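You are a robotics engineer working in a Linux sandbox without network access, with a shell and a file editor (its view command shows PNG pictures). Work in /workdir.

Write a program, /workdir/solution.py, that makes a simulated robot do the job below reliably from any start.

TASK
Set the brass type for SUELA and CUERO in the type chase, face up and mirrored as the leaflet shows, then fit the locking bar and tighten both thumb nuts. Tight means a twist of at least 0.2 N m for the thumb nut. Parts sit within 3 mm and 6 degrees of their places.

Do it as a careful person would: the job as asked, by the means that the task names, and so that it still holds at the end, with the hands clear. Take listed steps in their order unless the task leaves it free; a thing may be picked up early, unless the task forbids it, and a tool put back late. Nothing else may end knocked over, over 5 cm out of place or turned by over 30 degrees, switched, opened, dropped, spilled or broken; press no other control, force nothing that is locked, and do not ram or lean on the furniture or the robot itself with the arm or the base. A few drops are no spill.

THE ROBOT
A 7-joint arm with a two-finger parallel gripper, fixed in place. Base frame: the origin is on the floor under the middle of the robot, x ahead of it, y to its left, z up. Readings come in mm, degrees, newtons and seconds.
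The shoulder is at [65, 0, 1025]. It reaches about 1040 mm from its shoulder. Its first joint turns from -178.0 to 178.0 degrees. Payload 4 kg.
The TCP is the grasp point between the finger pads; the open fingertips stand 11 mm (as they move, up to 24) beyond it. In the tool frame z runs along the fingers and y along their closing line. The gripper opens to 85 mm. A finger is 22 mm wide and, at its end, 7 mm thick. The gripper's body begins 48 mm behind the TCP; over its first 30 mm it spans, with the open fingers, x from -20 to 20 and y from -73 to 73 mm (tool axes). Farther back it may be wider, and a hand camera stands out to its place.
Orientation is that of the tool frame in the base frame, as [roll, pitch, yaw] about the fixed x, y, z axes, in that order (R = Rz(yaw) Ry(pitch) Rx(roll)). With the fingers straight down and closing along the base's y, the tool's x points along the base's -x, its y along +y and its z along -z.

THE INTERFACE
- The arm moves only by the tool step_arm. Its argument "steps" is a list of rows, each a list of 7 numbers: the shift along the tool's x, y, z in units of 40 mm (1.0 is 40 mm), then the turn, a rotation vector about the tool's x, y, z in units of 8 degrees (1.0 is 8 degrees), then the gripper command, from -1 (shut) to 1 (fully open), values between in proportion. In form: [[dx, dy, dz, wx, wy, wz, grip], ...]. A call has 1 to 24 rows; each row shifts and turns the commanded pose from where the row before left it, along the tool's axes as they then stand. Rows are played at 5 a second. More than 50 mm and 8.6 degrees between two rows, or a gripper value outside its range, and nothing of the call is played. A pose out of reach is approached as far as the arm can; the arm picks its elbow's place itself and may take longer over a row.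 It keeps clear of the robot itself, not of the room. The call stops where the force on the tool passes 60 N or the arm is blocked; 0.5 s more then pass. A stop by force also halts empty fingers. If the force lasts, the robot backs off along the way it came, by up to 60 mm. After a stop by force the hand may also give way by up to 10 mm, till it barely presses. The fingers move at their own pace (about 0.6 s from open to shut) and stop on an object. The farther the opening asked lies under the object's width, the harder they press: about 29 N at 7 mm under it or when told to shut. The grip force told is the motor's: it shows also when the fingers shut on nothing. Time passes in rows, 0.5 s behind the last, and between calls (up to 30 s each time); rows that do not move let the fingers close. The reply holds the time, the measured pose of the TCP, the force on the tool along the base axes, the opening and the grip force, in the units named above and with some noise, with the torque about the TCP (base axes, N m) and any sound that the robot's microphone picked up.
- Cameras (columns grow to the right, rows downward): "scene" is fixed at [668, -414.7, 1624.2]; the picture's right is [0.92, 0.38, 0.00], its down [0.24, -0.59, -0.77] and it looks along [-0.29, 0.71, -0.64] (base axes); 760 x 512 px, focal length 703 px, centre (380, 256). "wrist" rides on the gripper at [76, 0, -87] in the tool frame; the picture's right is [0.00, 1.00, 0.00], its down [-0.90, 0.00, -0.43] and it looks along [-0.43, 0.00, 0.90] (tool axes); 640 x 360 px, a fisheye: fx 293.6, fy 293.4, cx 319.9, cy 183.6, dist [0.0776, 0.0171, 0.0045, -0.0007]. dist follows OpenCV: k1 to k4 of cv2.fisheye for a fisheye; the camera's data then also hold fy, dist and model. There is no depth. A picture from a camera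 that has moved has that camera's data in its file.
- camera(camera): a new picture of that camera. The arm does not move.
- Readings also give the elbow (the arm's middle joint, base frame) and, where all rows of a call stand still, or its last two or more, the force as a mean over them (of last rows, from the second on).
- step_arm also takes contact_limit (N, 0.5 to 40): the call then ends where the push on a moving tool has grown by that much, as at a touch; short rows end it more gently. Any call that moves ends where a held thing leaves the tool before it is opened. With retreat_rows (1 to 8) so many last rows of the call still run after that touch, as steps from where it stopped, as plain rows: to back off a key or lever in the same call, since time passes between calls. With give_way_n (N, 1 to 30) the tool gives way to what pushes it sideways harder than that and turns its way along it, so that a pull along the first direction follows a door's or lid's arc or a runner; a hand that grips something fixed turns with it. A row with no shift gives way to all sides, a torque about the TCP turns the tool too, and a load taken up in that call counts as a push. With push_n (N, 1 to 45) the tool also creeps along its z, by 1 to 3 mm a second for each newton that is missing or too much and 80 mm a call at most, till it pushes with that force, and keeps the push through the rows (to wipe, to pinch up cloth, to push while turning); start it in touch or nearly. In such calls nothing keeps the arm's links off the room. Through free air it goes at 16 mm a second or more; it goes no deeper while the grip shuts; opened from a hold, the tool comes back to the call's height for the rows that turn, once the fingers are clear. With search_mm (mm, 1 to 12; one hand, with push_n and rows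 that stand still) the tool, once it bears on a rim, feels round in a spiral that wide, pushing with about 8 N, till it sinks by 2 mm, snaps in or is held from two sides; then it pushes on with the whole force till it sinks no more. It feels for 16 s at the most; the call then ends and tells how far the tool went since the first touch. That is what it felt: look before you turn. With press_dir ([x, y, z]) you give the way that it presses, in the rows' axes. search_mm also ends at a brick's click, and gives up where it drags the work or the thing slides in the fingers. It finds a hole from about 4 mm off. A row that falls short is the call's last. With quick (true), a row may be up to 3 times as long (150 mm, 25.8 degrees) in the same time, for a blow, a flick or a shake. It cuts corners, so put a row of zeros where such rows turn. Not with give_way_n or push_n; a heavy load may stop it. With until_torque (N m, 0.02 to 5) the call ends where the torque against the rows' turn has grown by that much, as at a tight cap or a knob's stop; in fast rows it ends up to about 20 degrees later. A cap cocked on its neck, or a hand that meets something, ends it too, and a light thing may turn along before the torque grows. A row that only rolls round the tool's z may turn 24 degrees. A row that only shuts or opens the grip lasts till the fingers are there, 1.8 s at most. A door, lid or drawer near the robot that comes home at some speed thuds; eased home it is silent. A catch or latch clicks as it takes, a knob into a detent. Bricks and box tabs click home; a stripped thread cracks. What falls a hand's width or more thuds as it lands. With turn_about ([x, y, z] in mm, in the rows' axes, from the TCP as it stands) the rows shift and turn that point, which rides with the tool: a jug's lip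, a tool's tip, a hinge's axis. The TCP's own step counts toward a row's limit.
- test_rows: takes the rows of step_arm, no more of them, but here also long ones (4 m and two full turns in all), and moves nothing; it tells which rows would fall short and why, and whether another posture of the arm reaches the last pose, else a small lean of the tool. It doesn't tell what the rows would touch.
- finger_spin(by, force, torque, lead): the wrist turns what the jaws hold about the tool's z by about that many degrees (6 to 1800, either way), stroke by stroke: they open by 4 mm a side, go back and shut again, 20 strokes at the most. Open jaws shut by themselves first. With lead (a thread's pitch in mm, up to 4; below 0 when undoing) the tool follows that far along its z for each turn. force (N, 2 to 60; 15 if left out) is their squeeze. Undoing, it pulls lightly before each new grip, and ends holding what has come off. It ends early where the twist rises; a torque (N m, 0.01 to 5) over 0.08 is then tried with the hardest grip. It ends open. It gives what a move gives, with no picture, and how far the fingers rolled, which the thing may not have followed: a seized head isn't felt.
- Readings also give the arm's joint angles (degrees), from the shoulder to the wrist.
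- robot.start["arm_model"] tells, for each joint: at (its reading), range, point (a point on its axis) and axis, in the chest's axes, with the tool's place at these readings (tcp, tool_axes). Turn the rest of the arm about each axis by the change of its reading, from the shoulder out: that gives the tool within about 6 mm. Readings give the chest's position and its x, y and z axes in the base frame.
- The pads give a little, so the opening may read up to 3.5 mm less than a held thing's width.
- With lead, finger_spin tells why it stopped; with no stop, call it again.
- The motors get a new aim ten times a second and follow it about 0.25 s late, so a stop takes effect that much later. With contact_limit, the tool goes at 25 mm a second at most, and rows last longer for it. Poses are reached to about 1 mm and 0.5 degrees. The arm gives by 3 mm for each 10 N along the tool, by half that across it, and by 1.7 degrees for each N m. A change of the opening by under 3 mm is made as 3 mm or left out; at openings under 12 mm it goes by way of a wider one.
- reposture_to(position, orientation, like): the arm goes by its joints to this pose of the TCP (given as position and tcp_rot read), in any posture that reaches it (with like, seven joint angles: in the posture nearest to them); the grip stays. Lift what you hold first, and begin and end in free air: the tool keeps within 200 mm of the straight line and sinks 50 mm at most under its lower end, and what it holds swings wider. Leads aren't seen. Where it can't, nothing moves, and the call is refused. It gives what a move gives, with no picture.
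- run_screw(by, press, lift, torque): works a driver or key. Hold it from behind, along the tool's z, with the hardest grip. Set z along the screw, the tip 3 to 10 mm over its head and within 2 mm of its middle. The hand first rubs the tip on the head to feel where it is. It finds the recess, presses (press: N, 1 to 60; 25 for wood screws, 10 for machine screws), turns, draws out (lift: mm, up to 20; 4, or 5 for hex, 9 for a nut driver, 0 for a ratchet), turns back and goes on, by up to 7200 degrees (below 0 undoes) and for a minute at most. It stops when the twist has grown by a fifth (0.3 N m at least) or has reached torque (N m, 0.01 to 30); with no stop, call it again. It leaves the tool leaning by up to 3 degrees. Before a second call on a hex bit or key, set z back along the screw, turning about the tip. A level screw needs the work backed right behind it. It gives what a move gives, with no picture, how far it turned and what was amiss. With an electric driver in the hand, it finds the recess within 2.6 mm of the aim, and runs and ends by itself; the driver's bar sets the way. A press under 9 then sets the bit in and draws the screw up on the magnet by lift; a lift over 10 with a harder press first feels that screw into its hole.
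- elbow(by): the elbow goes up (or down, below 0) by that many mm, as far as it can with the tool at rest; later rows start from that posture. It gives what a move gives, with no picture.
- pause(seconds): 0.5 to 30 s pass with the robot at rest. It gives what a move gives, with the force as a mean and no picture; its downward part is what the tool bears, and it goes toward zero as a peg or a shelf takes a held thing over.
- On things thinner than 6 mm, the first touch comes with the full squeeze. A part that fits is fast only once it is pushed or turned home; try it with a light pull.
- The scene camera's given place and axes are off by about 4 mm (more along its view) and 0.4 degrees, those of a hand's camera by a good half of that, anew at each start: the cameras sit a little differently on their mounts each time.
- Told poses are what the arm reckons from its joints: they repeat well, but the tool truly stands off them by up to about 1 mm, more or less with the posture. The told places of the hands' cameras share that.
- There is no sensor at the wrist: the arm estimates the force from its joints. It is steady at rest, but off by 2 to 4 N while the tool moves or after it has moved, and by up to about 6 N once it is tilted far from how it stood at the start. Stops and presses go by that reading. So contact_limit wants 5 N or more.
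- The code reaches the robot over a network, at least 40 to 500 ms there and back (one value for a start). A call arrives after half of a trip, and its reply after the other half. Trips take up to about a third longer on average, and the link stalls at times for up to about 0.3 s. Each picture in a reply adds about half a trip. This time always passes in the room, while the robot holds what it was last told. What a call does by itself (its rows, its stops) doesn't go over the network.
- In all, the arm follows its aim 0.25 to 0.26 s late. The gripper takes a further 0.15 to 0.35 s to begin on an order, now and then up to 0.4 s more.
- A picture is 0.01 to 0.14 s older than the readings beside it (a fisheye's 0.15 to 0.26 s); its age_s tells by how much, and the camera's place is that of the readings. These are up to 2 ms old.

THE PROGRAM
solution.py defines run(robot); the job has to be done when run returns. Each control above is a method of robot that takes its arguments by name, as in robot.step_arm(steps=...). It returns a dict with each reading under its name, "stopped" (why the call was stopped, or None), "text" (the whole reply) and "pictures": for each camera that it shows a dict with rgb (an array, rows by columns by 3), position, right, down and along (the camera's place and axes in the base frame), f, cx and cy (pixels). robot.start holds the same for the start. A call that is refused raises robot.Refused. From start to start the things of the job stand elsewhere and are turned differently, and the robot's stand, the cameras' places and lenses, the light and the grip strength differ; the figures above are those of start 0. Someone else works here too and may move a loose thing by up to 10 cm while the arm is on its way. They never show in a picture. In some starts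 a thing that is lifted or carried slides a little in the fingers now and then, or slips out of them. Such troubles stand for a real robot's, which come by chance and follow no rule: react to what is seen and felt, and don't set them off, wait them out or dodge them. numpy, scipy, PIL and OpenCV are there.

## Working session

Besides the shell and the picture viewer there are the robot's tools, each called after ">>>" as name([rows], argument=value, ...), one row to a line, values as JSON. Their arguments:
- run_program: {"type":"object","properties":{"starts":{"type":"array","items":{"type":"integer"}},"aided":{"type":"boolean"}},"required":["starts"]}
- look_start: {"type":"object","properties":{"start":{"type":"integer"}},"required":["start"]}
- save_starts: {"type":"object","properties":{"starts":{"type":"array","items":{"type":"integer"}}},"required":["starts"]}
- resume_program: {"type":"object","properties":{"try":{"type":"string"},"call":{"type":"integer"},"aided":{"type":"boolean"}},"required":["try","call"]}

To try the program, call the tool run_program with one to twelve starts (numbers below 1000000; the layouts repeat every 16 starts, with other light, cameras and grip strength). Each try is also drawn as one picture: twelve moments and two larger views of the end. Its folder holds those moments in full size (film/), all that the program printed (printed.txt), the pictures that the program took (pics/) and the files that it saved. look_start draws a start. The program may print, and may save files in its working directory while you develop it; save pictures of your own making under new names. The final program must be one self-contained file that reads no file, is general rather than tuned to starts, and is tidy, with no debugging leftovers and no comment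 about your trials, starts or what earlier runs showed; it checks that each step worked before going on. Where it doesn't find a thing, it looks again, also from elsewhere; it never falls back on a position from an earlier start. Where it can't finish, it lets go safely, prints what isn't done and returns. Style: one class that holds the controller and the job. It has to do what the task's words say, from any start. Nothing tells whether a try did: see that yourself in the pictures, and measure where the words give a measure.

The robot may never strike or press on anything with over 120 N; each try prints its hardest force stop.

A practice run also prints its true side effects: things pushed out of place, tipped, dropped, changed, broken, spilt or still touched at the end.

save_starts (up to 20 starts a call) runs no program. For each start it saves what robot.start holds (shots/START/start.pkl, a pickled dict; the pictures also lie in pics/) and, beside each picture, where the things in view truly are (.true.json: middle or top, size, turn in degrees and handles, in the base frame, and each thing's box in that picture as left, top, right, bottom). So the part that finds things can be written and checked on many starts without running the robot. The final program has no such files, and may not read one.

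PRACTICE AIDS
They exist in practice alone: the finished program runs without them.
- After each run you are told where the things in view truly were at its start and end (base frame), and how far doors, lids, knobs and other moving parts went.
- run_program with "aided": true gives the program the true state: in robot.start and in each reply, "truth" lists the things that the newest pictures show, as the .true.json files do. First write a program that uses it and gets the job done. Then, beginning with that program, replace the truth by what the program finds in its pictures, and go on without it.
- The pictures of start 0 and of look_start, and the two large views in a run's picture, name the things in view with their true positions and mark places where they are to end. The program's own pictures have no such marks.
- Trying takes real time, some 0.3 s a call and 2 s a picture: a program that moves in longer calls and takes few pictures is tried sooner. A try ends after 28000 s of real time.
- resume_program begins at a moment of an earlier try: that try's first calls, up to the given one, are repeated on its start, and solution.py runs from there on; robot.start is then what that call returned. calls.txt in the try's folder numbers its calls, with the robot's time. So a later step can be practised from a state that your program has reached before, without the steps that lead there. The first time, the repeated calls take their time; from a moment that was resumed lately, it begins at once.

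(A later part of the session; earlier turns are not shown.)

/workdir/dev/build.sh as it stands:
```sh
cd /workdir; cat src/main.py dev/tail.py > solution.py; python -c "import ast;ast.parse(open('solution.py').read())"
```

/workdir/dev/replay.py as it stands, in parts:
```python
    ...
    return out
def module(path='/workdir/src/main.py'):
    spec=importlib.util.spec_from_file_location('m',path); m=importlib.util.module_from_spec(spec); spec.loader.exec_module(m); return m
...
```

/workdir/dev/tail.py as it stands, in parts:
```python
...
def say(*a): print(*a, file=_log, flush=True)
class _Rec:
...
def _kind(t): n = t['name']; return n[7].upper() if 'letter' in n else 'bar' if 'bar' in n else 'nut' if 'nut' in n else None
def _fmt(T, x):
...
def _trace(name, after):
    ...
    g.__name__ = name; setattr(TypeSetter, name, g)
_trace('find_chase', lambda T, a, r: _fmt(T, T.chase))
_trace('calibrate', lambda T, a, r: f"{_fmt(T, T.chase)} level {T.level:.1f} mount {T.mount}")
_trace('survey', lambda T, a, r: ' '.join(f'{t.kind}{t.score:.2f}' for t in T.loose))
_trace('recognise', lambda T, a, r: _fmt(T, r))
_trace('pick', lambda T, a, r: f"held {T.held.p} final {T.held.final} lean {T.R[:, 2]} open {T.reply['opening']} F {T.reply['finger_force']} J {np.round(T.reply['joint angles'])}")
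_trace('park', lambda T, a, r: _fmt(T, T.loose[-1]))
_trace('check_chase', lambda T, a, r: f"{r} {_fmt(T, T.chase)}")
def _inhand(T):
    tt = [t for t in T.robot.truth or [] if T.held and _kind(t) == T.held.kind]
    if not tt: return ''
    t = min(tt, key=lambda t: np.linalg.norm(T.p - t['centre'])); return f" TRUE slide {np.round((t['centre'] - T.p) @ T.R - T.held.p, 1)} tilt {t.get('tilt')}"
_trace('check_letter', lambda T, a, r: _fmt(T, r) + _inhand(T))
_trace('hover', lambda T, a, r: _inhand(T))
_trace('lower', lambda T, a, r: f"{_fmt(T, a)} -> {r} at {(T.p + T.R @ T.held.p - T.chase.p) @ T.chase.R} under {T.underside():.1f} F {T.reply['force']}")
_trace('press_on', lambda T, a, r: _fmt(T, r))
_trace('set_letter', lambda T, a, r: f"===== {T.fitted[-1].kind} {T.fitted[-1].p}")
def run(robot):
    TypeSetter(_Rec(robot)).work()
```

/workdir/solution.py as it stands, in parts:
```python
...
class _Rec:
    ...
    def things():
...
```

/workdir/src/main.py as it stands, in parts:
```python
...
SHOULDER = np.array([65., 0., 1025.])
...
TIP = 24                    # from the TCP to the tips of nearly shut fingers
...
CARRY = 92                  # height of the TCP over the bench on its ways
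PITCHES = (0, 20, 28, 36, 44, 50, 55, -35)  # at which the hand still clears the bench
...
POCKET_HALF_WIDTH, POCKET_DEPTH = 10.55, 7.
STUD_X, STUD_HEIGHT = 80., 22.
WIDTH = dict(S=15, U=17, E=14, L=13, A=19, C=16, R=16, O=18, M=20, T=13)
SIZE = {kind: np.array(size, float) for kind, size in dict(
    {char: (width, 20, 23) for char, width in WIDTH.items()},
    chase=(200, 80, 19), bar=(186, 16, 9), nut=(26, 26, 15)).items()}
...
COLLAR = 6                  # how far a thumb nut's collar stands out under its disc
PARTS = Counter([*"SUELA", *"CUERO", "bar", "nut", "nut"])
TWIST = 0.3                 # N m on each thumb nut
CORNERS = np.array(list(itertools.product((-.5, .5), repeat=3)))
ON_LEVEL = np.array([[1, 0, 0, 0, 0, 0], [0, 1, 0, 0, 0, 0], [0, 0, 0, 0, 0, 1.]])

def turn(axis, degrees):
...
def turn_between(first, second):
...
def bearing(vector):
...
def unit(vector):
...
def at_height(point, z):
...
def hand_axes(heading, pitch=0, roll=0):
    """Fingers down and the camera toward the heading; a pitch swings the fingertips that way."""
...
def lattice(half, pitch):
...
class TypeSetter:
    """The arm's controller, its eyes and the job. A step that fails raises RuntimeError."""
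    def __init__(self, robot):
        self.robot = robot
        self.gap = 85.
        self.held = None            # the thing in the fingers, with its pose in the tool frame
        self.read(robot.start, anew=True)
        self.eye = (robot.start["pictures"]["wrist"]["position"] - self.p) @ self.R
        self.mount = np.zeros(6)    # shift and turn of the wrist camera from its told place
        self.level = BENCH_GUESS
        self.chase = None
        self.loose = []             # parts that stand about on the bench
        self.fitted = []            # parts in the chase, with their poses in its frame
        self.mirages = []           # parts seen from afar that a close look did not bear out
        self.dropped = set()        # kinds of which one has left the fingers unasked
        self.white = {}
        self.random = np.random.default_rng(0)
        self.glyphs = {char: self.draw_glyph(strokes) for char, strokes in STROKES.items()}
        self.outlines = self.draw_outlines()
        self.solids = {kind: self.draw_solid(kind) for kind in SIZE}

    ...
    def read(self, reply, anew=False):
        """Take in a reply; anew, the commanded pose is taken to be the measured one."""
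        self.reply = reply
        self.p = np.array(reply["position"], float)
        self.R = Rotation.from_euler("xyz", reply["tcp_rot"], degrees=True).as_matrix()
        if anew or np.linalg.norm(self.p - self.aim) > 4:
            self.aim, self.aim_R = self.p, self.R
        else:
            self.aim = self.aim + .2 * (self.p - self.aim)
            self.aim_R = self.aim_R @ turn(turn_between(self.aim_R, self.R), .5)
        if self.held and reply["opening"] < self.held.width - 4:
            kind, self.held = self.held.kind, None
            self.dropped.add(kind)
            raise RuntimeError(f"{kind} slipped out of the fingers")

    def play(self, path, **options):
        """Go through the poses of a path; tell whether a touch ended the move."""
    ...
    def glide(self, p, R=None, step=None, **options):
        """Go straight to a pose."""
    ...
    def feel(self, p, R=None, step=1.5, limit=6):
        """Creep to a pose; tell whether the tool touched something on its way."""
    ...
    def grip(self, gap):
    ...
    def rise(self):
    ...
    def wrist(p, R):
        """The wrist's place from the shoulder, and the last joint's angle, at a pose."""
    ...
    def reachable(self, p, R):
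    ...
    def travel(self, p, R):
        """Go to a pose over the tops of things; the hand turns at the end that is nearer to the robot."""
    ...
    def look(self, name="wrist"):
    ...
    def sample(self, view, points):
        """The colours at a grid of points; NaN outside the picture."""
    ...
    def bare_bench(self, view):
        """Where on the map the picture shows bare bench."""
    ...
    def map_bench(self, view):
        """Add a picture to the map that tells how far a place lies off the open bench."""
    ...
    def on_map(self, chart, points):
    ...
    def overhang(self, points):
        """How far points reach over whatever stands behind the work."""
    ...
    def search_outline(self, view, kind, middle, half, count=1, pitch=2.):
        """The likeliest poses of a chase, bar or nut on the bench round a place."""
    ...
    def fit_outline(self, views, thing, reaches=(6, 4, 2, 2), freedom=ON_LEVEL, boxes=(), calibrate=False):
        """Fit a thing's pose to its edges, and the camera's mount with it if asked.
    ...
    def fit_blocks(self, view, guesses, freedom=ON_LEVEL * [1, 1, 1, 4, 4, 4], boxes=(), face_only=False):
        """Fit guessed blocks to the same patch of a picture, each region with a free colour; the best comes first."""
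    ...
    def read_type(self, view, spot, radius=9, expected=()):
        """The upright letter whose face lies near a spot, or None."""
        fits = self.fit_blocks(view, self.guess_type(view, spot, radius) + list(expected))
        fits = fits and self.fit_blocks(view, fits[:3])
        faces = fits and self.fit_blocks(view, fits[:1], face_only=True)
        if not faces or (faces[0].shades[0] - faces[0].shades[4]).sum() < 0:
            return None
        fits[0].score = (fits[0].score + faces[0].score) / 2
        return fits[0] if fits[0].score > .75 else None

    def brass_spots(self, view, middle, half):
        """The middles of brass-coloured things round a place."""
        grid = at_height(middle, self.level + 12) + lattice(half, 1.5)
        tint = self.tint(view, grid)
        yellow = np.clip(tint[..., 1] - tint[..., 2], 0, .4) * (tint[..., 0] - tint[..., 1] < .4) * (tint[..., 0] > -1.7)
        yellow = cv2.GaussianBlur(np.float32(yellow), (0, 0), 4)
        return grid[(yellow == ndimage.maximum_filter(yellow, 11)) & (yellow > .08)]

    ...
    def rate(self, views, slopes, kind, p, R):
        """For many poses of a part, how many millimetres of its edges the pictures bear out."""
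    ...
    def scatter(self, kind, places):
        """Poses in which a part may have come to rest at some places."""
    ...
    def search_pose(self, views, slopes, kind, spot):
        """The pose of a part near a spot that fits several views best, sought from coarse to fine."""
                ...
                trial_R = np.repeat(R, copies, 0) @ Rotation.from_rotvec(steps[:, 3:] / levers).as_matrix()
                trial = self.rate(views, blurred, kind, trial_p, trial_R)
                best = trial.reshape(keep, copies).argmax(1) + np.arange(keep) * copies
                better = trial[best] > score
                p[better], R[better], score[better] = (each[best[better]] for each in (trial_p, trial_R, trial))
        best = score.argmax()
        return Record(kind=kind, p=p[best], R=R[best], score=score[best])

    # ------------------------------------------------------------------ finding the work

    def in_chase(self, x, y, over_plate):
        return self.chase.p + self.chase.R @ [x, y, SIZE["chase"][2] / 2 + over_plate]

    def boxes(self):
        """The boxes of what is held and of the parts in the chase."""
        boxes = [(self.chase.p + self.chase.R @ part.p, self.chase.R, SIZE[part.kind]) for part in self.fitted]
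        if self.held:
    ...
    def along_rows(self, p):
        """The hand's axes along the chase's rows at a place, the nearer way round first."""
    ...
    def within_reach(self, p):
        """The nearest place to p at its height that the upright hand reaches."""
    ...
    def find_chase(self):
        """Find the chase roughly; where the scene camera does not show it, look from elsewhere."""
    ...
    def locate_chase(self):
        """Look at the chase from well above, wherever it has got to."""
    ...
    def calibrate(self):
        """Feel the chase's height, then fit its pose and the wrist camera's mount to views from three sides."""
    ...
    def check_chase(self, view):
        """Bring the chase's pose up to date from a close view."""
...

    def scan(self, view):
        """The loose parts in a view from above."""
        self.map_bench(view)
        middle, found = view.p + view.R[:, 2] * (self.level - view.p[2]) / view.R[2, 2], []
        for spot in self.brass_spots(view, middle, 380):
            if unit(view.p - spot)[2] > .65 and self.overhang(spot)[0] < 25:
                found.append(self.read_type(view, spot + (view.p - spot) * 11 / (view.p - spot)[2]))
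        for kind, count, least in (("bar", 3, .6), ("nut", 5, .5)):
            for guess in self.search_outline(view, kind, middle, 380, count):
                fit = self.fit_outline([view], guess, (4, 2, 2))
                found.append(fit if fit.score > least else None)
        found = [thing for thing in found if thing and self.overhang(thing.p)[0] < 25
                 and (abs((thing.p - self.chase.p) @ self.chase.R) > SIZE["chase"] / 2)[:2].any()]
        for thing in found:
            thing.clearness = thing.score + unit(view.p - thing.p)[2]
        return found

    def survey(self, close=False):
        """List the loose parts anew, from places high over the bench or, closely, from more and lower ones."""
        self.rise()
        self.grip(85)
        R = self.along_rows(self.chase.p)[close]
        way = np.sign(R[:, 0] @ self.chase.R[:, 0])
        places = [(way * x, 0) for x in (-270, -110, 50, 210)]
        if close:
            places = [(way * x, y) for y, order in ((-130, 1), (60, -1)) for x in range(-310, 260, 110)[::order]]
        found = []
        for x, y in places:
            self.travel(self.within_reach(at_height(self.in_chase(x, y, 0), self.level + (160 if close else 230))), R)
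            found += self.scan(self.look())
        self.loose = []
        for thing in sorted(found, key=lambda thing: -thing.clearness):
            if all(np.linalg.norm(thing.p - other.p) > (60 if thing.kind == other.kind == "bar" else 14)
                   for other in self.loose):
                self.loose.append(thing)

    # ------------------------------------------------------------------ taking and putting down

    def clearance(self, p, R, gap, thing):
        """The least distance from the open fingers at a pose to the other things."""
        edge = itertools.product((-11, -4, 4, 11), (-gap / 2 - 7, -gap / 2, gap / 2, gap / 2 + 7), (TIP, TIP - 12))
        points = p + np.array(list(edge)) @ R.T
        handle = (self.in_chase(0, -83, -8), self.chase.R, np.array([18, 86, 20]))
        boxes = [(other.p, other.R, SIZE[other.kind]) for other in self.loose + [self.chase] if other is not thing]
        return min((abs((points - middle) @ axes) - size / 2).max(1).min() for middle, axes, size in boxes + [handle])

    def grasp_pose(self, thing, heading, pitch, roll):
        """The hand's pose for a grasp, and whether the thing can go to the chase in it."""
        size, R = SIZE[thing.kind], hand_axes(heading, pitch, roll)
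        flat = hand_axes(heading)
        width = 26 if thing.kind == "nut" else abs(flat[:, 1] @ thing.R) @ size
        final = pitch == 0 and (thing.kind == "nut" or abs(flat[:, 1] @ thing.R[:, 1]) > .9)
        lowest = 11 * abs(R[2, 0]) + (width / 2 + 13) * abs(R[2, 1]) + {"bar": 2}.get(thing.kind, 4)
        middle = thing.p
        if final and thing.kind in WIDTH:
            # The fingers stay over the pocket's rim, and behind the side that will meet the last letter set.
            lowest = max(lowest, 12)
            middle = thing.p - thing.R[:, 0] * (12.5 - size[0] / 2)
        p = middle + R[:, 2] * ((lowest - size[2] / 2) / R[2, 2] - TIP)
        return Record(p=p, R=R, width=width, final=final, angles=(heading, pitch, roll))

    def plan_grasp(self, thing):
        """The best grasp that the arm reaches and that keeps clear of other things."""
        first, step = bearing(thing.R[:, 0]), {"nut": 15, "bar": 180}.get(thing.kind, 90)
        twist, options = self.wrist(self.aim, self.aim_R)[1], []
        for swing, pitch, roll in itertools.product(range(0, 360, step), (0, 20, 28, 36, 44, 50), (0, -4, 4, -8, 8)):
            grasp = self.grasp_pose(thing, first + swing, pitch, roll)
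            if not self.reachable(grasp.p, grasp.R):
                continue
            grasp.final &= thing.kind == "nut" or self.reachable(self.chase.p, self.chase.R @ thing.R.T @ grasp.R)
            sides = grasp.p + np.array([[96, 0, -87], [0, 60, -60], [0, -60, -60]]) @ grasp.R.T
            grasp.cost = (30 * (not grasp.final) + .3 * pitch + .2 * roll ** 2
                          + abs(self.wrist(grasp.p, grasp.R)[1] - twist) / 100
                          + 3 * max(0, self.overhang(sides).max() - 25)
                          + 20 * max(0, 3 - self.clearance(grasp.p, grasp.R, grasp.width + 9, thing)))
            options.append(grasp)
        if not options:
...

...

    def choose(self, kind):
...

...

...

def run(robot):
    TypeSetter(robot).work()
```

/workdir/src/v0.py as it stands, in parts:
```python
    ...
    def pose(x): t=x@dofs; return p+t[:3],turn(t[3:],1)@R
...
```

View /tmp/v.png

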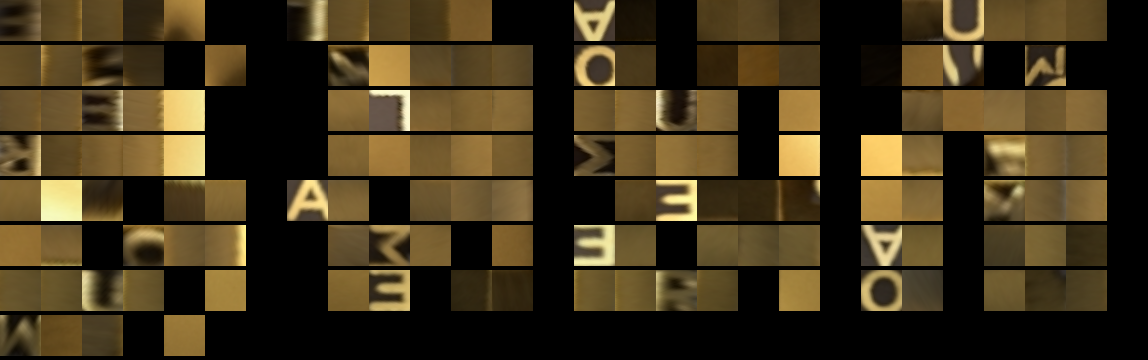

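```bash
cd /workdir && python - <<'E'
s=open('src/main.py').read()
def rep(a,b,n=1):
    global s
    assert s.count(a)>=1,a
    s=s.replace(a,b,n)
def between(a,b,new):
    global s
    i=s.index(a); j=s.index(b,i); s=s[:i]+new+s[j:]
rep('''        self.dropped = set()        # kinds of which one has left the fingers unasked
''','''        self.handled = False        # whether any part has been in the fingers
''')
rep('''            self.dropped.add(kind)
''','')
rep('''            raise RuntimeError(f"{kind} slipped out of the fingers")''','''            raise RuntimeError(f"{kind} slipped out of the fingers")''')
rep('''ON_LEVEL = ''','''SIDES = Rotation.from_rotvec([0 * X, 90 * X, 180 * X, -90 * X, 90 * Y, -90 * Y], degrees=True).as_matrix()
ON_LEVEL = ''')
between('''        fits[0].score = (fits[0].score + faces[0].score) / 2''','''    def brass_spots''','''        block = fits[0]
        block.score = (block.score + faces[0].score) / 2
        brass = self.rate([view], [self.slopes(view, block.kind)], block.kind, block.p[None], block.R[None])[0]
        return block if block.score > .65 and brass > 30 else None

''')
rep('''    # ------------------------------------------------------------------ finding the work
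''','''    def turn_to_face(self, views, block):
        """Give a block's z to the side that shows a glyph or, if none does, to the side least seen."""
        marks = []
        for side in SIDES:
            size, R = abs(side.T) @ SIZE[block.kind], block.R @ side
            view = max(views, key=lambda view: unit(view.p - block.p) @ R[:, 2])
            facing = unit(view.p - block.p) @ R[:, 2]
            points = block.p + (lattice(.36, .018) * size + (size[2] / 2 - .7) * Z) @ R.T
            red = np.log(cv2.GaussianBlur(self.sample(view, points)[..., 0], (0, 0), 1) + 10)
            pattern = np.nan_to_num((red - cv2.GaussianBlur(red, (0, 0), 8)).std()) * (facing > .15)
            marks.append((max(pattern, .11), -facing))
        block.R = block.R @ SIDES[marks.index(max(marks))]

    # ------------------------------------------------------------------ finding the work
''')
between("    def scan(self, view):","    # ------------------------------------------------------------------ taking and putting down",'''    def scan(self, view):
        """The parts that seem to stand on the bench in a view from above."""
        self.map_bench(view)
        middle, found = view.p + view.R[:, 2] * (self.level - view.p[2]) / view.R[2, 2], []
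        for spot in self.brass_spots(view, middle, 380):
            if unit(view.p - spot)[2] > .65 and self.overhang(spot)[0] < 25:
                block = self.read_type(view, spot + (view.p - spot) * 11 / (view.p - spot)[2])
                found += [block] if block and block.score > .85 else []
        for kind, count, least in (("bar", 3, .6), ("nut", 5, .6)):
            fits = [self.fit_outline([view], guess, (4, 2, 2))
                    for guess in self.search_outline(view, kind, middle, 380, count)]
            found += [fit for fit in fits if fit.score > least]
        for thing in found:
            thing.clearness = thing.score + unit(view.p - thing.p)[2]
        return [thing for thing in found if self.overhang(thing.p)[0] < 25 and not self.among(thing, self.mirages)
                and (abs((thing.p - self.chase.p) @ self.chase.R) > SIZE["chase"] / 2)[:2].any()]

    @staticmethod
    def among(thing, others):
        return any(other.kind == thing.kind and np.linalg.norm(other.p - thing.p) < 8 for other in others)

    def survey(self, close):
        """Add to the list of loose parts, from places high over the bench or, closely, from more and lower ones."""
        self.rise()
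        self.grip(85)
        R = self.along_rows(self.chase.p)[close]
        way = np.sign(R[:, 0] @ self.chase.R[:, 0])
        places = [(way * x, 0) for x in (-270, -110, 50, 210)]
        if close:
            places = [(way * x, y) for y, order in ((-130, 1), (60, -1)) for x in range(-310, 260, 110)[::order]]
        views, found = [], list(self.loose)
        for x, y in places:
            self.travel(self.within_reach(at_height(self.in_chase(x, y, 0), self.level + (160 if close else 230))), R)
            views.append(self.look())
            found += self.scan(views[-1])
        self.loose = []
        for thing in sorted(found, key=lambda thing: -thing.clearness):
            if all(np.linalg.norm(thing.p - other.p) > (60 if thing.kind == other.kind == "bar" else 14)
                   for other in self.loose):
                self.loose.append(thing)
        return views

    def missing(self):
        return PARTS - Counter(part.kind for part in self.loose + self.fitted)

    def known_boxes(self):
        return self.boxes() + [(thing.p, thing.R, SIZE[thing.kind]) for thing in self.loose]

    def suspects(self, views):
        """Where the missing parts may lie, the likeliest first."""
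        places = (self.map_middle + lattice(380, 7)).reshape(-1, 3)
        places, found = places[self.on_map(self.off_bench, places) < 10], []
        for kind in {"C" if kind in WIDTH else kind for kind in self.missing()}:
            slopes = [self.slopes(view, kind, self.known_boxes()) for view in views]
            p, R = self.scatter(kind, places)
            score = self.rate(views, [cv2.GaussianBlur(slope, (0, 0), 4) for slope in slopes], kind, p, R)
            for _ in range(5):
                spot = p[score.argmax()]
                score[np.linalg.norm((p - spot)[:, :2], axis=1) < 15 + SIZE[kind][0] / 3] = -np.inf
                fit = self.search_pose(views, slopes, kind, spot)
                found += [] if self.among(fit, found) else [fit]
        return sorted(found, key=lambda fit: -fit.score / self.least_score(fit.kind))[:4]

    @staticmethod
    def least_score(kind):
        """How much of its silhouette a part shows in close views."""
        return {"bar": 270, "nut": 40}.get(kind, 32)

    def examine(self, thing):
        """See from four sides how a part lies near its supposed place; None if nothing like it is there."""
        self.rise()
        self.grip(85)
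        views, way = [], np.sign(self.wrist(self.aim, self.aim_R)[1]) or 1
        for swing, side in ((90, -85), (90, 85), (-90, -85), (-90, 85)):
            R = hand_axes(bearing(thing.p - SHOULDER) + way * swing)
            self.travel(self.within_reach(at_height(thing.p + side * R[:, 1], self.level + CARRY)), R)
            views.append(self.look())
        slopes = [self.slopes(view, thing.kind, self.known_boxes()) for view in views]
        fit = max((self.search_pose(views, slopes, kind, thing.p) for kind in ("LCA" if thing.kind in WIDTH else [thing.kind])),
                  key=lambda fit: fit.score)
        if fit.score < self.least_score(fit.kind):
            return None
        if fit.kind in WIDTH:
            self.turn_to_face(views, fit)
        elif fit.kind == "bar" and fit.R[2, 2] < 0:
            fit.R = fit.R @ turn(X, 180)
        elif fit.kind == "nut" and abs(fit.R[2, 2]) > .9:
            # A flat nut's collar hardly shows, but the height of its disc tells whether the collar is under it.
            disc = fit.p + COLLAR / 2 * fit.R[:, 2]
            if disc[2] < self.level + SIZE["nut"][2]:
                fit.R = turn(X, 180 * (disc[2] < self.level + SIZE["nut"][2] / 2))
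                fit.p = disc - COLLAR / 2 * fit.R[:, 2]
        height = self.level + SIZE[fit.kind][2] / 2
        fit.stands = fit.R[2, 2] > .99 and abs(fit.R[2, 0]) * SIZE[fit.kind][0] < 5 and abs(fit.p[2] - height) < 3
        if fit.stands and fit.kind in WIDTH:
            readings = [self.read_type(view, fit.p + SIZE[fit.kind][2] / 2 * Z, 5) for view in views]
            best = max(filter(None, readings), key=lambda block: block.score, default=None)
            return best and Record(kind=best.kind, p=best.p, R=best.R, stands=True)
        if fit.stands:
            fit.p, fit.R = at_height(fit.p, height), turn(Z, bearing(fit.R[:, 0]))
        return fit

''')
between("    # ------------------------------------------------------------------ taking and putting down","def run(robot):",'''    # ------------------------------------------------------------------ taking and putting down

    def clearance(self, p, R, width, thing):
        """The least distance from the hand, as it opens and shuts round a thing, to all else."""
        fingers = itertools.product((-11, -4, 4, 11), width / 2 + np.array([0, 6, 11.5]), (TIP, TIP - 12))
        links = itertools.product((-14, 0, 14), width / 2 + np.array([12, 26]), (-12, -40))
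        body = itertools.product((-42, -20, 0, 20, 42, 65, 92), (0, 20, 40), (-80, -105, -130))
        half = np.array([*fingers, *links, *body])
        points = p + np.vstack([half, half * [1, -1, 1]]) @ R.T
        boxes = [(other.p, other.R, SIZE[other.kind]) for other in self.loose + [self.chase] if other is not thing]
        boxes += [(self.chase.p + self.chase.R @ part.p, self.chase.R, SIZE[part.kind]) for part in self.fitted]
        boxes += [(self.in_chase(x, y, z), self.chase.R, size) for x, y, z, size in (
            (0, -83, -8, (18, 86, 20)), (STUD_X, 0, 11, (8, 8, STUD_HEIGHT)), (-STUD_X, 0, 11, (8, 8, STUD_HEIGHT)))]
        middles, axes, sizes = map(np.array, zip(*boxes))
        return (abs((points - middles[:, None]) @ axes) - sizes[:, None] / 2).max(2).min()

    def hand_cost(self, p, R, width, thing=None):
        """How awkward a pose of the hand at the bench is; infinite where the arm does not get there."""
        twist = self.wrist(p, R)[1]
        if not self.reachable(p, R) or R[2, 2] > -.9 and abs(twist) > 125:
            return np.inf
        sides = p + np.array([[96, 0, -87], [0, 60, -60], [0, -60, -60], [0, 0, -260]]) @ R.T
        return (abs(twist - self.wrist(self.aim, self.aim_R)[1]) / 100 + 3 * max(0, self.overhang(sides).max() - 25)
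                + 20 * max(0, 3 - self.clearance(p, R, width, thing)))

    @staticmethod
    def best_rest(kind, R):
        """For a thing with these axes in the hand: how near to upright it can be set down, and at which pitch."""
        rests = [(round(up @ R[:, 2]), np.degrees(np.arctan2(up[0], -up[2])))
                 for axis, size in zip(R.T, SIZE[kind]) for up in (axis, -axis) if abs(up[1]) < .5 and size < 30]
        return max(((upright, pitch) for upright, pitch in rests if min(PITCHES) - 4 < pitch < max(PITCHES) + 4),
                   key=lambda rest: (rest[0], -abs(rest[1])), default=(-9, 0))

    def stances(self, thing):
        """The ways to set the hand square to a thing, with the cost of each."""
        size = SIZE[thing.kind]
        frames = [turn(Z, swing) for swing in range(0, 360, 15 if thing.kind == "nut" else 90)] + [*SIDES[[1, 3]]]
        for frame, pitch in itertools.product(frames, PITCHES):
            across, width = thing.R @ frame[:, 1], 26 if thing.kind == "nut" and not frame[2, 1].round() else abs(frame[:, 1]) @ size
            if abs(across[2]) > .6 or width > 30:
                continue
            down = unit(across[2] * across - Z)
            square = np.column_stack([np.cross(across, down), across, down]) @ turn(Y, pitch)
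            held_R = square.T @ thing.R @ (frame if thing.kind == "nut" and width == 26 else np.eye(3))
            final = thing.stands and pitch == 0 and abs(held_R[1, 1]) > .9
            if final and thing.kind != "nut":
                final = self.reachable(self.chase.p, self.chase.R @ held_R.T)
            cost = 30 * (not final) + 60 * (1 - self.best_rest(thing.kind, held_R)[0]) + .3 * abs(pitch) + 70 * abs(across[2])
            yield Record(square=square, held_R=held_R, width=width, final=final, cost=cost)

    def plan_grasp(self, thing):
        """The best grasp that the arm reaches and that keeps clear of other things.

        A final grasp is one in which the thing can go straight to the chase."""
        size, best = SIZE[thing.kind], Record(cost=np.inf)
        height, stride = abs(thing.R[2]) @ size, 22 if thing.kind == "bar" else 4.5
        variants = sorted((.2 * roll ** 2 + 3 * abs(steps) + 2.5 * lift, roll, steps, lift) for roll, steps, lift
                          in itertools.product((0, -4, 4, -8, 8), range(-2, 3), (0, 3, 6, 9, 12, 15)))
        for stance in sorted(self.stances(thing), key=lambda stance: stance.cost):
            for cost, roll, steps, lift in variants:
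                if stance.cost + cost >= best.cost:
                    break
                R, final = stance.square @ turn(X, roll), stance.final and not steps and not lift
                corner = 11 * abs(R[2, 0]) + (stance.width / 2 + 13) * abs(R[2, 1])
                middle, over_foot = thing.p, lift + (2 if thing.kind == "bar" else 4)
                if thing.kind == "bar":
                    middle, height = thing.p + steps * stride * thing.R[:, 0], abs(thing.R[2, 1:]) @ size[1:]
                elif final and thing.kind in WIDTH:
                    # The fingers stay over the pocket's rim, and behind the side that will meet the last letter set.
                    middle, over_foot = thing.p - thing.R[:, 0] * (12.5 - size[0] / 2), max(12 - corner, over_foot)
                else:
                    middle = thing.p + steps * stride * unit(at_height(R[:, 0], 0))
                if over_foot > height - 5:
                    continue
                p = middle + (over_foot + corner - height / 2) * Z - TIP * R[:, 2]
                cost += stance.cost + 30 * (stance.final and not final) + self.hand_cost(p, R, stance.width, thing)
                if cost < best.cost:
                    best = Record(p=p, R=R, held_R=stance.held_R, width=stance.width, final=final, cost=cost)
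                elif cost == np.inf and not (roll or steps or lift):
                    break
        return best

    def recognise(self, view, thing):
        """What a close view shows at a standing thing's place, or None."""
        if thing.kind in WIDTH:
            return self.read_type(view, thing.p + SIZE[thing.kind][2] / 2 * Z, 12, [thing])
        fit = self.fit_outline([view], thing, (12, 8, 4, 2, 2))
        return fit if fit.score > .5 else None

    def unlist(self, thing):
        self.loose = [other for other in self.loose if other is not thing]

    def grasp_for(self, thing):
        grasp = self.plan_grasp(thing)
        if grasp.cost == np.inf:
            raise RuntimeError(f"{thing.kind} is out of reach")
        return grasp

    def pick(self, thing):
        """Look closely at a thing that stands on the bench, and take it."""
        for _ in range(3):
            grasp = self.grasp_for(thing)
            self.gap = grasp.width + 18
            self.travel(grasp.p - 55 * grasp.R[:, 2], grasp.R)
            seen = self.recognise(self.look(), thing)
            if not seen or seen.kind != thing.kind:
                self.unlist(thing)
                self.mirages.append(thing)
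                raise RuntimeError(f"{thing.kind} is not where it was seen")
            if seen.kind in "SO" and seen.R[:, 0] @ thing.R[:, 0] < 0:
                seen.R = seen.R @ turn(Z, 180)
            seen.R = thing.R if seen.kind == "nut" else seen.R
            steady = np.linalg.norm(seen.p - thing.p) < 8 and seen.R[:, 0] @ thing.R[:, 0] > .98
            thing.p, thing.R = seen.p, seen.R
            if steady:
                return self.take(thing)
        raise RuntimeError(f"{thing.kind} does not keep its place")

    def take(self, thing):
        """Shut the fingers on a thing whose pose has just been seen."""
        grasp = self.grasp_for(thing)
        self.unlist(thing)
        self.gap, self.handled = grasp.width + 9, True
        self.travel(grasp.p + 28 * Z, grasp.R)
        if self.feel(grasp.p, step=3, limit=9) and np.linalg.norm(self.p - grasp.p) > (2.5 if thing.stands else 5):
            raise RuntimeError(f"the fingers met something on their way round {thing.kind}")
        self.grip(0)
        width = self.reply["opening"]
        if width < 5 or abs(width - grasp.width) > (2.5 if thing.stands else 8):
            self.grip(max(width, grasp.width) + 9)
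            raise RuntimeError(f"the fingers missed {thing.kind}")
        self.held = Record(kind=thing.kind, p=(thing.p - self.p) @ self.R * [1, 0, 1], R=grasp.held_R,
                           width=width, final=grasp.final)

    def hand_for(self, p, R):
        """The hand's pose that puts the held thing at a pose."""
        hand = R @ self.held.R.T
        return p - hand @ self.held.p, hand

    def let_go(self):
        width, self.held = self.held.width, None
        self.grip(width + 8)
        self.rise()

    def park(self):
        """Put the held thing down, as near to upright as can be, on a bare spot where it is easy to take again."""
        self.rise()
        room = 2.5 * ndimage.distance_transform_edt(self.bare_bench(self.look("scene")))
        held, size, here = self.held, SIZE[self.held.kind], self.aim + self.aim_R @ self.held.p
        upright, pitch = self.best_rest(held.kind, held.R)
        on_edge = held.kind == "bar" and not upright
        lying = hand_axes(bearing(self.aim_R[:, 0]), pitch) @ held.R
        options = []
        for p in (at_height(self.map_middle, self.level + abs(lying[2]) @ size / 2) + lattice(300, 20)).reshape(-1, 3):
            for extra in range(-100, 101, 25) if 340 < np.hypot(*(p - SHOULDER)[:2]) < 660 else ():
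                R = turn(Z, bearing(p - SHOULDER) - bearing(here - SHOULDER) + extra) @ lying
                space = self.on_map(room, p + np.outer(np.linspace(-.5, .5, 7) * size[0], R[:, 0])).min()
                swing = self.wrist(*self.hand_for(p, R))[1] - self.wrist(self.aim, self.aim_R)[1]
                if space > 20 and abs(swing) < 140:
                    cost = np.linalg.norm(p - here) + abs(extra) / 2 + 3 * max(0, (p - self.map_middle) @ self.back - 60)
                    options.append((cost / 8 + 2 * max(0, 50 - space), Record(kind=held.kind, p=p, R=R, stands=upright == 1)))
        least, parked = np.inf, None
        for cost, option in sorted(options, key=lambda option: option[0])[:600]:
            cost += self.hand_cost(*self.hand_for(option.p, option.R), held.width)
            if cost < least - 15 and (cost := cost + self.plan_grasp(option).cost) < least:
                least, parked = cost, option
        if not parked:
            raise RuntimeError(f"there is no room to put {held.kind} down")
        # A bar that would stand on its edge is leant over so far that it settles on its broad side.
        goal, hand = self.hand_for(parked.p, parked.R @ turn(X, 38 * on_edge))
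        self.glide(at_height(goal, self.level + CARRY), hand)
        self.glide(goal + 30 * Z, step=12)
        self.feel(goal - 10 * Z, step=2)
        self.let_go()
        return parked

    def list_as_standing(self, thing):
        thing.stands, thing.sure, thing.clearness = True, True, np.inf
        self.loose.append(thing)

    def stand_up(self, thing):
        """Bring a part that lies anyhow to stand on the bench; tell whether one was there."""
        self.unlist(thing)
        for turns in range(7):
            seen = self.examine(thing)
            if not seen:
                return turns > 0
            if seen.stands:
                self.list_as_standing(seen)
                return True
            self.take(seen)
            thing = self.park()
        raise RuntimeError(f"{thing.kind} could not be stood up")

    def take_stock(self):
        """Find all loose parts anew, stand up those that have fallen, and see that the set letters are in place."""
        before, self.loose, close = [thing for thing in self.loose if thing.sure], [], False
        for _ in range(8):
            views = self.survey(close)
            for thing in self.loose:
                thing.sure = thing.sure or not self.handled or self.among(thing, before)
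            doubtful = [thing for thing in self.loose if not thing.sure]
            for thing in doubtful:
                if not self.stand_up(thing):
                    self.mirages.append(thing)
            if self.missing() and (self.handled or close) and any(map(self.stand_up, self.suspects(views))):
                continue
            if not self.review_rows():
                continue
            if not self.missing():
                return
            if close:
                break
            close = True
        raise RuntimeError("not found: " + ", ".join(self.missing().elements()))

    def fetch(self, kind):
        """Take a part in a grasp fit for the chase, by way of a nearer spot if need be."""
        thing = min((thing for thing in self.loose if thing.kind == kind), key=lambda thing: self.plan_grasp(thing).cost)
        for _ in range(4):
            self.pick(thing)
            if self.held.final:
                return
            thing = self.park()
            self.list_as_standing(thing)
        raise RuntimeError(f"{kind} could not be taken upright")

    # ------------------------------------------------------------------ the job

    def held_for(self, x, y, bottom, swing=0):
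        """The hand's pose with the held part at a place in the chase, its underside that far over the plate."""
        middle = self.in_chase(x, y, bottom + SIZE[self.held.kind][2] / 2)
        return self.hand_for(middle, self.chase.R @ turn(Z, swing))

    def underside(self):
        """How far the held part's underside is over the plate."""
        return (self.p + self.R @ self.held.p)[2] - SIZE[self.held.kind][2] / 2 - self.in_chase(0, 0, 0)[2]

    def held_pose(self):
        return Record(kind=self.held.kind, p=self.p + self.R @ self.held.p, R=self.R @ self.held.R)

    def hover(self, x, y, swing=0):
        """Bring the held part over a place in the chase, and see where the chase is now."""
        for _ in range(3):
            self.travel(*self.held_for(x, y, 34, swing))
            view = self.look()
            if self.check_chase(view):
                return view
            self.locate_chase()
        raise RuntimeError("the chase is not where it was seen")

    def lower(self, x, y, rim, bottom, swing=0):
        """Lower the held part to just over a rim, aim anew and go on down; tell whether it touched."""
        p, R = self.held_for(x, y, rim + 1.5, swing)
        if self.feel(p, R):
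            return True
        return self.feel(self.held_for(x, y, bottom, swing)[0] + at_height(p - self.p, 0), step=1.2)

    def letters_in(self, row):
        return [part for part in self.fitted if part.row is row]

    def seated(self, view, part):
        """Whether a view shows a letter face up on its pocket's floor; notes its place along the row."""
        block = Record(kind=part.kind, p=self.chase.p + self.chase.R @ part.p, R=self.chase.R)
        for fit in self.fit_blocks(view, [block], face_only=True):
            x, y, _ = (fit.p - self.chase.p) @ self.chase.R
            leeway = 1.8 if len(self.letters_in(part.row)) == len(part.row.word) - 1 else 4
            if (fit.score > .7 and abs(y - part.row.y) < 2 and abs(x - part.packed) < leeway
                    and abs(turn_between(block.R, fit.R)[2]) < 6):
                part.p[0] = x
                return True
        return False

    def look_at_letter(self, part):
        """Whether a set letter is seated, as seen from either end of its row."""
        for R in self.along_rows(self.chase.p):
            self.rise()
            self.grip(50)
            self.travel(at_height(self.in_chase(part.packed, part.row.y, 0), self.level + CARRY) - 20 * R[:, 0], R)
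            view = self.look()
            if self.check_chase(view) and self.seated(view, part):
                return True
        return False

    def review_rows(self):
        """Tell whether the open end of each row is in order; a letter that is not counts as loose again."""
        ends = [] if any(part.kind == "bar" for part in self.fitted) else [self.letters_in(row)[-1:] for row in ROWS]
        unseated = [part for part in itertools.chain(*ends) if not self.look_at_letter(part)]
        self.fitted = [part for part in self.fitted if all(part is not other for other in unseated)]
        return not unseated

    def set_letter(self, row):
        """Set the next letter of a row: into the pocket, along it up to its neighbour, and down."""
        before = self.letters_in(row)
        char = row.word[len(before)]
        half, tops = WIDTH[char] / 2, SIZE[char][2] - POCKET_DEPTH
        end = before[-1].p[0] - WIDTH[before[-1].kind] / 2 if before else row.half
        packed = row.half - sum(WIDTH[part.kind] for part in before) - half
        entry = end - half - min(4, (end + row.half) / 2 - half)
        self.fetch(char)
        view = self.hover(entry - 5, row.y)
        fits = self.fit_blocks(view, [self.held_pose()], np.array([[*self.R[:, 0], 0, 0, 0]]))
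        shift = (fits[0].p - self.held_pose().p) @ self.R[:, 0] if fits else np.inf
        if abs(shift) > 4 or fits[0].score < .45:
            raise RuntimeError(f"{char} has shifted in the fingers")
        self.held.p[0] += shift
        sight = self.held.p - self.eye
        self.glide(*self.held_for(entry, row.y, tops + 10), step=6)
        for along, across in ((0, 0), (0, .6), (0, -.6), (.9, 0), (.9, .6), (.9, -.6), (-.9, 0), (0, 1.2), (0, -1.2)):
            if not self.lower(entry + along, row.y + across, 0, -POCKET_DEPTH - 7):
                raise RuntimeError(f"{char} touches nothing in its pocket")
            # The picture cannot tell a slide along its line of sight; the height of the touch can.
            surface = tops if self.underside() > tops - 2 else 0 if self.underside() > -1.5 else -POCKET_DEPTH
            slide = self.underside() - surface
            if 1 < abs(slide) < 6.5:
                self.held.p = self.held.p + slide * sight / sight[2]
            if surface < 0:
                break
            entry -= surface == tops
            self.glide(self.aim + 4 * Z, step=4)
        else:
            raise RuntimeError(f"{char} does not go into its pocket")
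        place = entry + along
        if len(before) < len(row.word) - 1:
            place = packed
            self.glide(self.aim + 1.5 * Z)
            self.feel(self.held_for(packed + .3, row.y + across, 1.2 - POCKET_DEPTH)[0], limit=12)
            self.feel(self.aim - 4 * Z, step=1, limit=5)
        part = Record(kind=char, row=row, packed=packed,
                      p=np.array([place, row.y, (SIZE["chase"][2] + SIZE[char][2]) / 2 - POCKET_DEPTH]))
        self.fitted.append(part)
        self.let_go()
        view = self.look()
        if not (self.check_chase(view) and self.seated(view, part) or self.look_at_letter(part)):
            self.fitted.pop()
            raise RuntimeError(f"{char} is not seated")

    def press_on(self, x, height):
        """How far over a height the shut fingers touch, on the line between the rows."""
        p = self.in_chase(x, 0, height + TIP)
        self.rise()
        self.grip(0)
        self.travel(p + 17 * Z, self.along_rows(p)[0])
        self.feel(p - 4 * Z)
        excess = self.p[2] - p[2]
        self.rise()
        return excess

    def fit_bar(self):
        """Thread the bar on both studs and let it down between the rows."""
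        self.fetch("bar")
        swing = 0 if self.held.R[0, 0] * self.along_rows(self.chase.p)[0][:, 0] @ self.chase.R[:, 0] > 0 else 180
        view = self.hover(0, 0, swing)
        freedom = np.array([[*self.R[:, 0], 0, 0, 0], [0, 0, 0, *self.R[:, 1]], [*self.R[:, 2], 0, 0, 0]])
        fit = self.fit_outline([view], self.held_pose(), (10, 6, 4, 2, 2), freedom)
        if fit.score > .5:
            self.held.p, self.held.R = (fit.p - self.p) @ self.R, self.R.T @ fit.R
        lowest = SIZE["S"][2] - POCKET_DEPTH + 1 - (self.held.p[2] + SIZE["bar"][2] / 2 - TIP)
        self.glide(*self.held_for(0, 0, STUD_HEIGHT + 8, swing), step=6)
        for along, across in ((0, 0), (0, 1), (0, -1), (1, 0), (-1, 0), (2, 0), (-2, 0)):
            if not self.lower(along, across, STUD_HEIGHT, lowest, swing) or self.underside() < STUD_HEIGHT - 4:
                break
            self.glide(self.aim + 4 * Z, step=4)
        else:
            raise RuntimeError("the bar does not go onto its studs")
        self.let_go()
        if not any(max([abs(self.press_on(x, SIZE["bar"][2])) for x in (-58, 58)]) < 2 for _ in range(2)):
            raise RuntimeError("the bar does not lie on the plate")
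        self.fitted.append(Record(kind="bar", row=None, p=(SIZE["chase"] + SIZE["bar"]) * Z / 2))

    def place_nut(self, x):
        """Put a thumb nut on a stud."""
        self.fetch("nut")
        hand = self.along_rows(self.in_chase(x, 0, 0))[0]
        self.held.R = hand.T @ self.chase.R
        self.hover(x - 35 * hand[:, 0] @ self.chase.R[:, 0], 0)
        self.glide(*self.held_for(x, 0, STUD_HEIGHT + 12), step=12)
        self.lower(x, 0, STUD_HEIGHT, STUD_HEIGHT - 10)
        if self.underside() > STUD_HEIGHT - 3:
            self.play([(self.aim, self.aim_R)] * 3, push_n=8, search_mm=4)
        if self.underside() > STUD_HEIGHT - 2:
            raise RuntimeError("the nut does not go onto its stud")
        self.let_go()
        height = (SIZE["chase"][2] + SIZE["nut"][2]) / 2 + SIZE["bar"][2]
        self.fitted.append(Record(kind="nut", row=None, p=np.array([x, 0, height]), tight=False))

    def tighten(self, nut):
        """Spin a nut down until it twice resists the twist asked for, and feel that it sits on the bar."""
        x, stops = nut.p[0], 0
        R = self.along_rows(self.in_chase(x, 0, 0))[0]
        self.rise()
        self.grip(38)
        self.hover_empty(x, R)
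        p = self.in_chase(x, 0, SIZE["bar"][2] + COLLAR + .5 + TIP)
        self.travel(p + 22 * Z, R)
        for _ in range(12):
            self.gap = 38
            if self.feel(p, hand_axes(bearing(self.aim_R[:, 0])), step=3, limit=12) and self.p[2] > p[2] + 4:
                raise RuntimeError("the fingers do not get round the nut")
            self.grip(0)
            if abs(self.reply["opening"] - SIZE["nut"][0]) > 2.5:
                self.grip(38)
                self.fitted = [part for part in self.fitted if part is not nut]
                raise RuntimeError("the nut is not on its stud")
            self.read(self.robot.finger_spin(by=1800, lead=1., torque=TWIST), anew=True)
            stops = stops + 1 if "torque asked" in (self.reply["stopped"] or "") else 0
            if stops == 2:
                break
        else:
            raise RuntimeError("the nut does not get tight")
        if abs(self.press_on(x, SIZE["bar"][2] + SIZE["nut"][2])) > 1.5:
            raise RuntimeError("the nut does not sit on the bar")
        nut.tight = True

    def steps_left(self):
        """What is still to do, in its order: a name, a method and its arguments for each step."""
        steps = [(f"{char} of {row.word}", self.set_letter, row)
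                 for row in ROWS for char in row.word[len(self.letters_in(row)):]]
        if all(part.kind != "bar" for part in self.fitted):
            steps.append(("the locking bar", self.fit_bar))
        for name, x in (("the first thumb nut", STUD_X), ("the second thumb nut", -STUD_X)):
            nut = next((part for part in self.fitted if part.kind == "nut" and part.p[0] == x), None)
            if not nut:
                steps.append((name, self.place_nut, x))
            elif not nut.tight:
                steps.append((f"tightening {name}", self.tighten, nut))
        return steps

    def free_hand(self):
        """Put down whatever is held and get clear of the bench."""
        for _ in range(3):
            try:
                if self.held:
                    self.list_as_standing(self.park()) if self.held.final else self.park()
                return self.rise()
            except (RuntimeError, self.robot.Refused) as trouble:
                print(f"While freeing the hand: {trouble}")

    def work(self):
        """Go through the steps; after any trouble, free the hand and take stock before going on."""
        measured, in_order, fewest, failures = False, False, np.inf, 0
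        while self.steps_left() and failures < 7:
            try:
                if not measured:
                    self.find_chase()
                    self.calibrate()
                    measured = True
                elif not in_order:
                    self.locate_chase()
                if not in_order:
                    self.take_stock()
                    in_order = True
                _, step, *arguments = self.steps_left()[0]
                step(*arguments)
            except (RuntimeError, self.robot.Refused) as trouble:
                print(f"Trouble: {trouble}")
                in_order, failures = False, failures + 1
                self.free_hand()
            if len(self.steps_left()) < fewest:
                fewest, failures = len(self.steps_left()), 0
        try:
            self.glide(self.within_reach(at_height(self.aim, max(self.aim[2], self.level + 200))))
        except (RuntimeError, self.robot.Refused) as trouble:
            print(f"While drawing back: {trouble}")
        left = [step[0] for step in self.steps_left()]
        print("Not done: " + ", ".join(left) if left else "The job is done.")


''')
rep('''        self.hover_empty(x, R)
''','''        self.travel(at_height(self.in_chase(x, 0, 0), self.level + CARRY) - 35 * R[:, 0], R)
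        if not self.check_chase(self.look()):
            raise RuntimeError("the chase is not where it was seen")
''')
rep('''            thing.clearness = thing.score + unit(view.p - thing.p)[2]
''','''            thing.stands, thing.sure, thing.clearness = True, False, thing.score + unit(view.p - thing.p)[2]
''')
open('src/main.py','w').write(s)
t=open('dev/tail.py').read()
i=t.index("_trace('find_chase'"); j=t.index("def run(robot)")
t=t[:i]+'''_trace('calibrate', lambda T, a, r: f"{_fmt(T, T.chase)} level {T.level:.1f} mount {T.mount}")
_trace('survey', lambda T, a, r: ' '.join(f'{t.kind}{t.clearness:.2f}' for t in T.loose) + f" missing {list(T.missing().elements())}")
_trace('suspects', lambda T, a, r: _fmt(T, r))
_trace('examine', lambda T, a, r: _fmt(T, r) + (f" stands {r.stands} z {r.R[:, 2]}" if r else ''))
_trace('recognise', lambda T, a, r: _fmt(T, r))
_trace('take', lambda T, a, r: f"held {T.held.p} final {T.held.final} lean {T.R[:, 2]} open {T.reply['opening']} F {T.reply['finger_force']} J {np.round(T.reply['joint angles'])}")
_trace('park', lambda T, a, r: _fmt(T, r) + f" z {r.R[:, 2]} lean {T.R[:, 2]} J {np.round(T.reply['joint angles'])}")
_trace('check_chase', lambda T, a, r: f"{r} {_fmt(T, T.chase)}")
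def _inhand(T):
    tt = [t for t in T.robot.truth or [] if T.held and _kind(t) == T.held.kind]
    if not tt: return ''
    t = min(tt, key=lambda t: np.linalg.norm(T.p - t['centre'])); return f" TRUE slide {np.round((t['centre'] - T.p) @ T.R - T.held.p, 1)} tilt {t.get('tilt')}"
_trace('hover', lambda T, a, r: _inhand(T))
_trace('lower', lambda T, a, r: f"{_fmt(T, a)} -> {r} at {(T.p + T.R @ T.held.p - T.chase.p) @ T.chase.R} held {T.held.p} under {T.underside():.1f} F {T.reply['force']}")
_trace('press_on', lambda T, a, r: _fmt(T, r))
_fb = TypeSetter.fit_blocks
def _fit_blocks(T, *a, **k): T._last = _fb(T, *a, **k); return T._last
TypeSetter.fit_blocks = _fit_blocks
_trace('seated', lambda T, a, r: f"{a[1].kind} {r} packed {a[1].packed:.1f} " + ' '.join(f"{(f.p - T.chase.p) @ T.chase.R} yaw {turn_between(T.chase.R, f.R)[2]:.1f} s{f.score:.2f}" for f in T._last))
_trace('review_rows', lambda T, a, r: r)
_trace('set_letter', lambda T, a, r: f"===== {T.fitted[-1].kind} {T.fitted[-1].p}")
_print = print
def print(*a): _print(*a); say('>>>', *a)
'''+t[j:]
open('dev/tail.py','w').write(t)
E
cat > dev/exp_pitch.py <<'E'

def run(robot):
    T = TypeSetter(_Rec(robot)); T.level = 740
    tr = robot.start['truth']; c = [t for t in tr if 'chase' in t['name']]
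    T.find_chase()
    pts = np.array([t['centre'] for t in tr]); room = 2.5 * ndimage.distance_transform_edt(T.bench)
    cand = [p for p in (at_height(T.map_middle, 740) + lattice(300, 20)).reshape(-1, 3) if 380 < np.hypot(*(p - SHOULDER)[:2]) < 600]
    def space(p, h):
        line = p + np.outer(np.linspace(-160, 140, 12), turn(Z, h)[:, 0]); return np.linalg.norm(line[:, None, :2] - pts[:, :2], axis=2).min() if T.on_map(room, line).min() > 5 else 0
    p, h = max(((p, bearing(p - SHOULDER) + s) for p in cand for s in (-110, -90, -70, 70, 90, 110)), key=lambda a: space(*a)); print(p, h, space(p, h))
    for pitch, roll, gap in ((0, 0, 20), (55, 0, 20), (62, 0, 20), (70, 0, 20), (-30, 0, 20), (-35, 0, 20), (-42, 0, 20), (-50, 0, 20), (0, 38, 18), (0, 50, 18)):
        R = hand_axes(h, pitch, roll); T.gap = gap
        T.travel(at_height(p, 832) - TIP * R[:, 2] * [1, 1, 0], R); T.glide(at_height(T.aim, 800), step=10); T.feel(at_height(T.aim, 740), step=2)
        tip = T.p + TIP * T.R[:, 2]
        print(pitch, roll, 'tip corner over bench', round(tip[2] - 11 * abs(R[2, 0]) - (gap / 2 + 7) * abs(R[2, 1]) - 740, 1), 'torque', T.reply['wrist_torque'], np.round(T.reply['joint angles']))
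        T.rise()
E
cat src/main.py dev/tail.py dev/exp_pitch.py > solution.py; python -c "import ast;ast.parse(open('solution.py').read())"
```

```text
(no output)
```

>>> run_program(starts=[0], aided=true)

```text
start 0: the program crashed; ended at 0 s after 0 calls; force stops 0; side effects: none; picture: runs/016_start0/film.png
truly, at the start (base frame, mm): letter s type middle [574.0, 483.0, 752.0], turned 168.0 degrees; letter u type middle [308.0, 806.0, 752.0], turned 86.0 degrees; letter e type middle [291.0, 390.0, 752.0], turned 78.0 degrees; letter l type middle [258.0, 618.0, 752.0], turned -124.0 degrees; letter a type middle [472.0, 340.0, 752.0], turned -30.0 degrees; letter c type middle [258.0, 729.0, 752.0], turned -94.0 degrees; letter u type middle [604.0, 401.0, 752.0], turned 29.0 degrees; letter e type middle [214.0, 574.0, 752.0], turned -117.0 degrees; letter r type middle [255.0, 425.0, 752.0], turned -8.0 degrees; letter o type middle [197.0, 526.0, 752.0], turned 90.0 degrees; locking bar middle [436.0, 658.0, 744.0], turned -18.0 degrees; thumb nut middle [88.0, 608.0, 747.0], turned 54.0 degrees; thumb nut middle [450.0, 247.0, 747.0], turned 152.0 degrees; letter m type middle [276.0, 686.0, 752.0], turned -51.0 degrees; type chase middle [362.0, 518.0, 760.0], turned -45.0 degrees
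truly, at the end (base frame, mm): letter s type middle [574.0, 483.0, 752.0], turned 168.0 degrees; letter u type middle [308.0, 806.0, 752.0], turned 86.0 degrees; letter e type middle [291.0, 390.0, 752.0], turned 78.0 degrees; letter l type middle [258.0, 618.0, 752.0], turned -124.0 degrees; letter a type middle [472.0, 340.0, 752.0], turned -30.0 degrees; letter c type middle [258.0, 729.0, 752.0], turned -94.0 degrees; letter u type middle [604.0, 401.0, 752.0], turned 29.0 degrees; letter e type middle [214.0, 574.0, 752.0], turned -117.0 degrees; letter r type middle [255.0, 425.0, 752.0], turned -8.0 degrees; letter o type middle [197.0, 526.0, 752.0], turned 90.0 degrees; locking bar middle [436.0, 658.0, 744.0], turned -18.0 degrees; thumb nut middle [88.0, 608.0, 747.0], turned 54.0 degrees; thumb nut middle [450.0, 247.0, 747.0], turned 152.0 degrees; letter m type middle [276.0, 686.0, 752.0], turned -51.0 degrees; type chase middle [362.0, 518.0, 760.0], turned -45.0 degrees
[554.46 278.6  740.  ] 99.6485920308398 69.35400972110847
Traceback (most recent call last):
  File "solution.py", line 1389, in run
    p, h = max(((p, bearing(p - SHOULDER) + s) for p in cand for s in (-110, -90, -70, 70, 90, 110)), key=lambda a: space(*a)); print(p, h, space(p, h))
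                                                                                                                                ~~~~~^^^^^^^^^^^^^^^^^^^
  File "solution.py", line 1377, in print
    def print(*a): _print(*a); say('>>>', *a)
                               ~~~^^^^^^^^^^^
  File "solution.py", line 1321, in say
    def say(*a): print(*a, file=_log, flush=True)
                 ~~~~~^^^^^^^^^^^^^^^^^^^^^^^^^^^
TypeError: print() got an unexpected keyword argument 'file'
```

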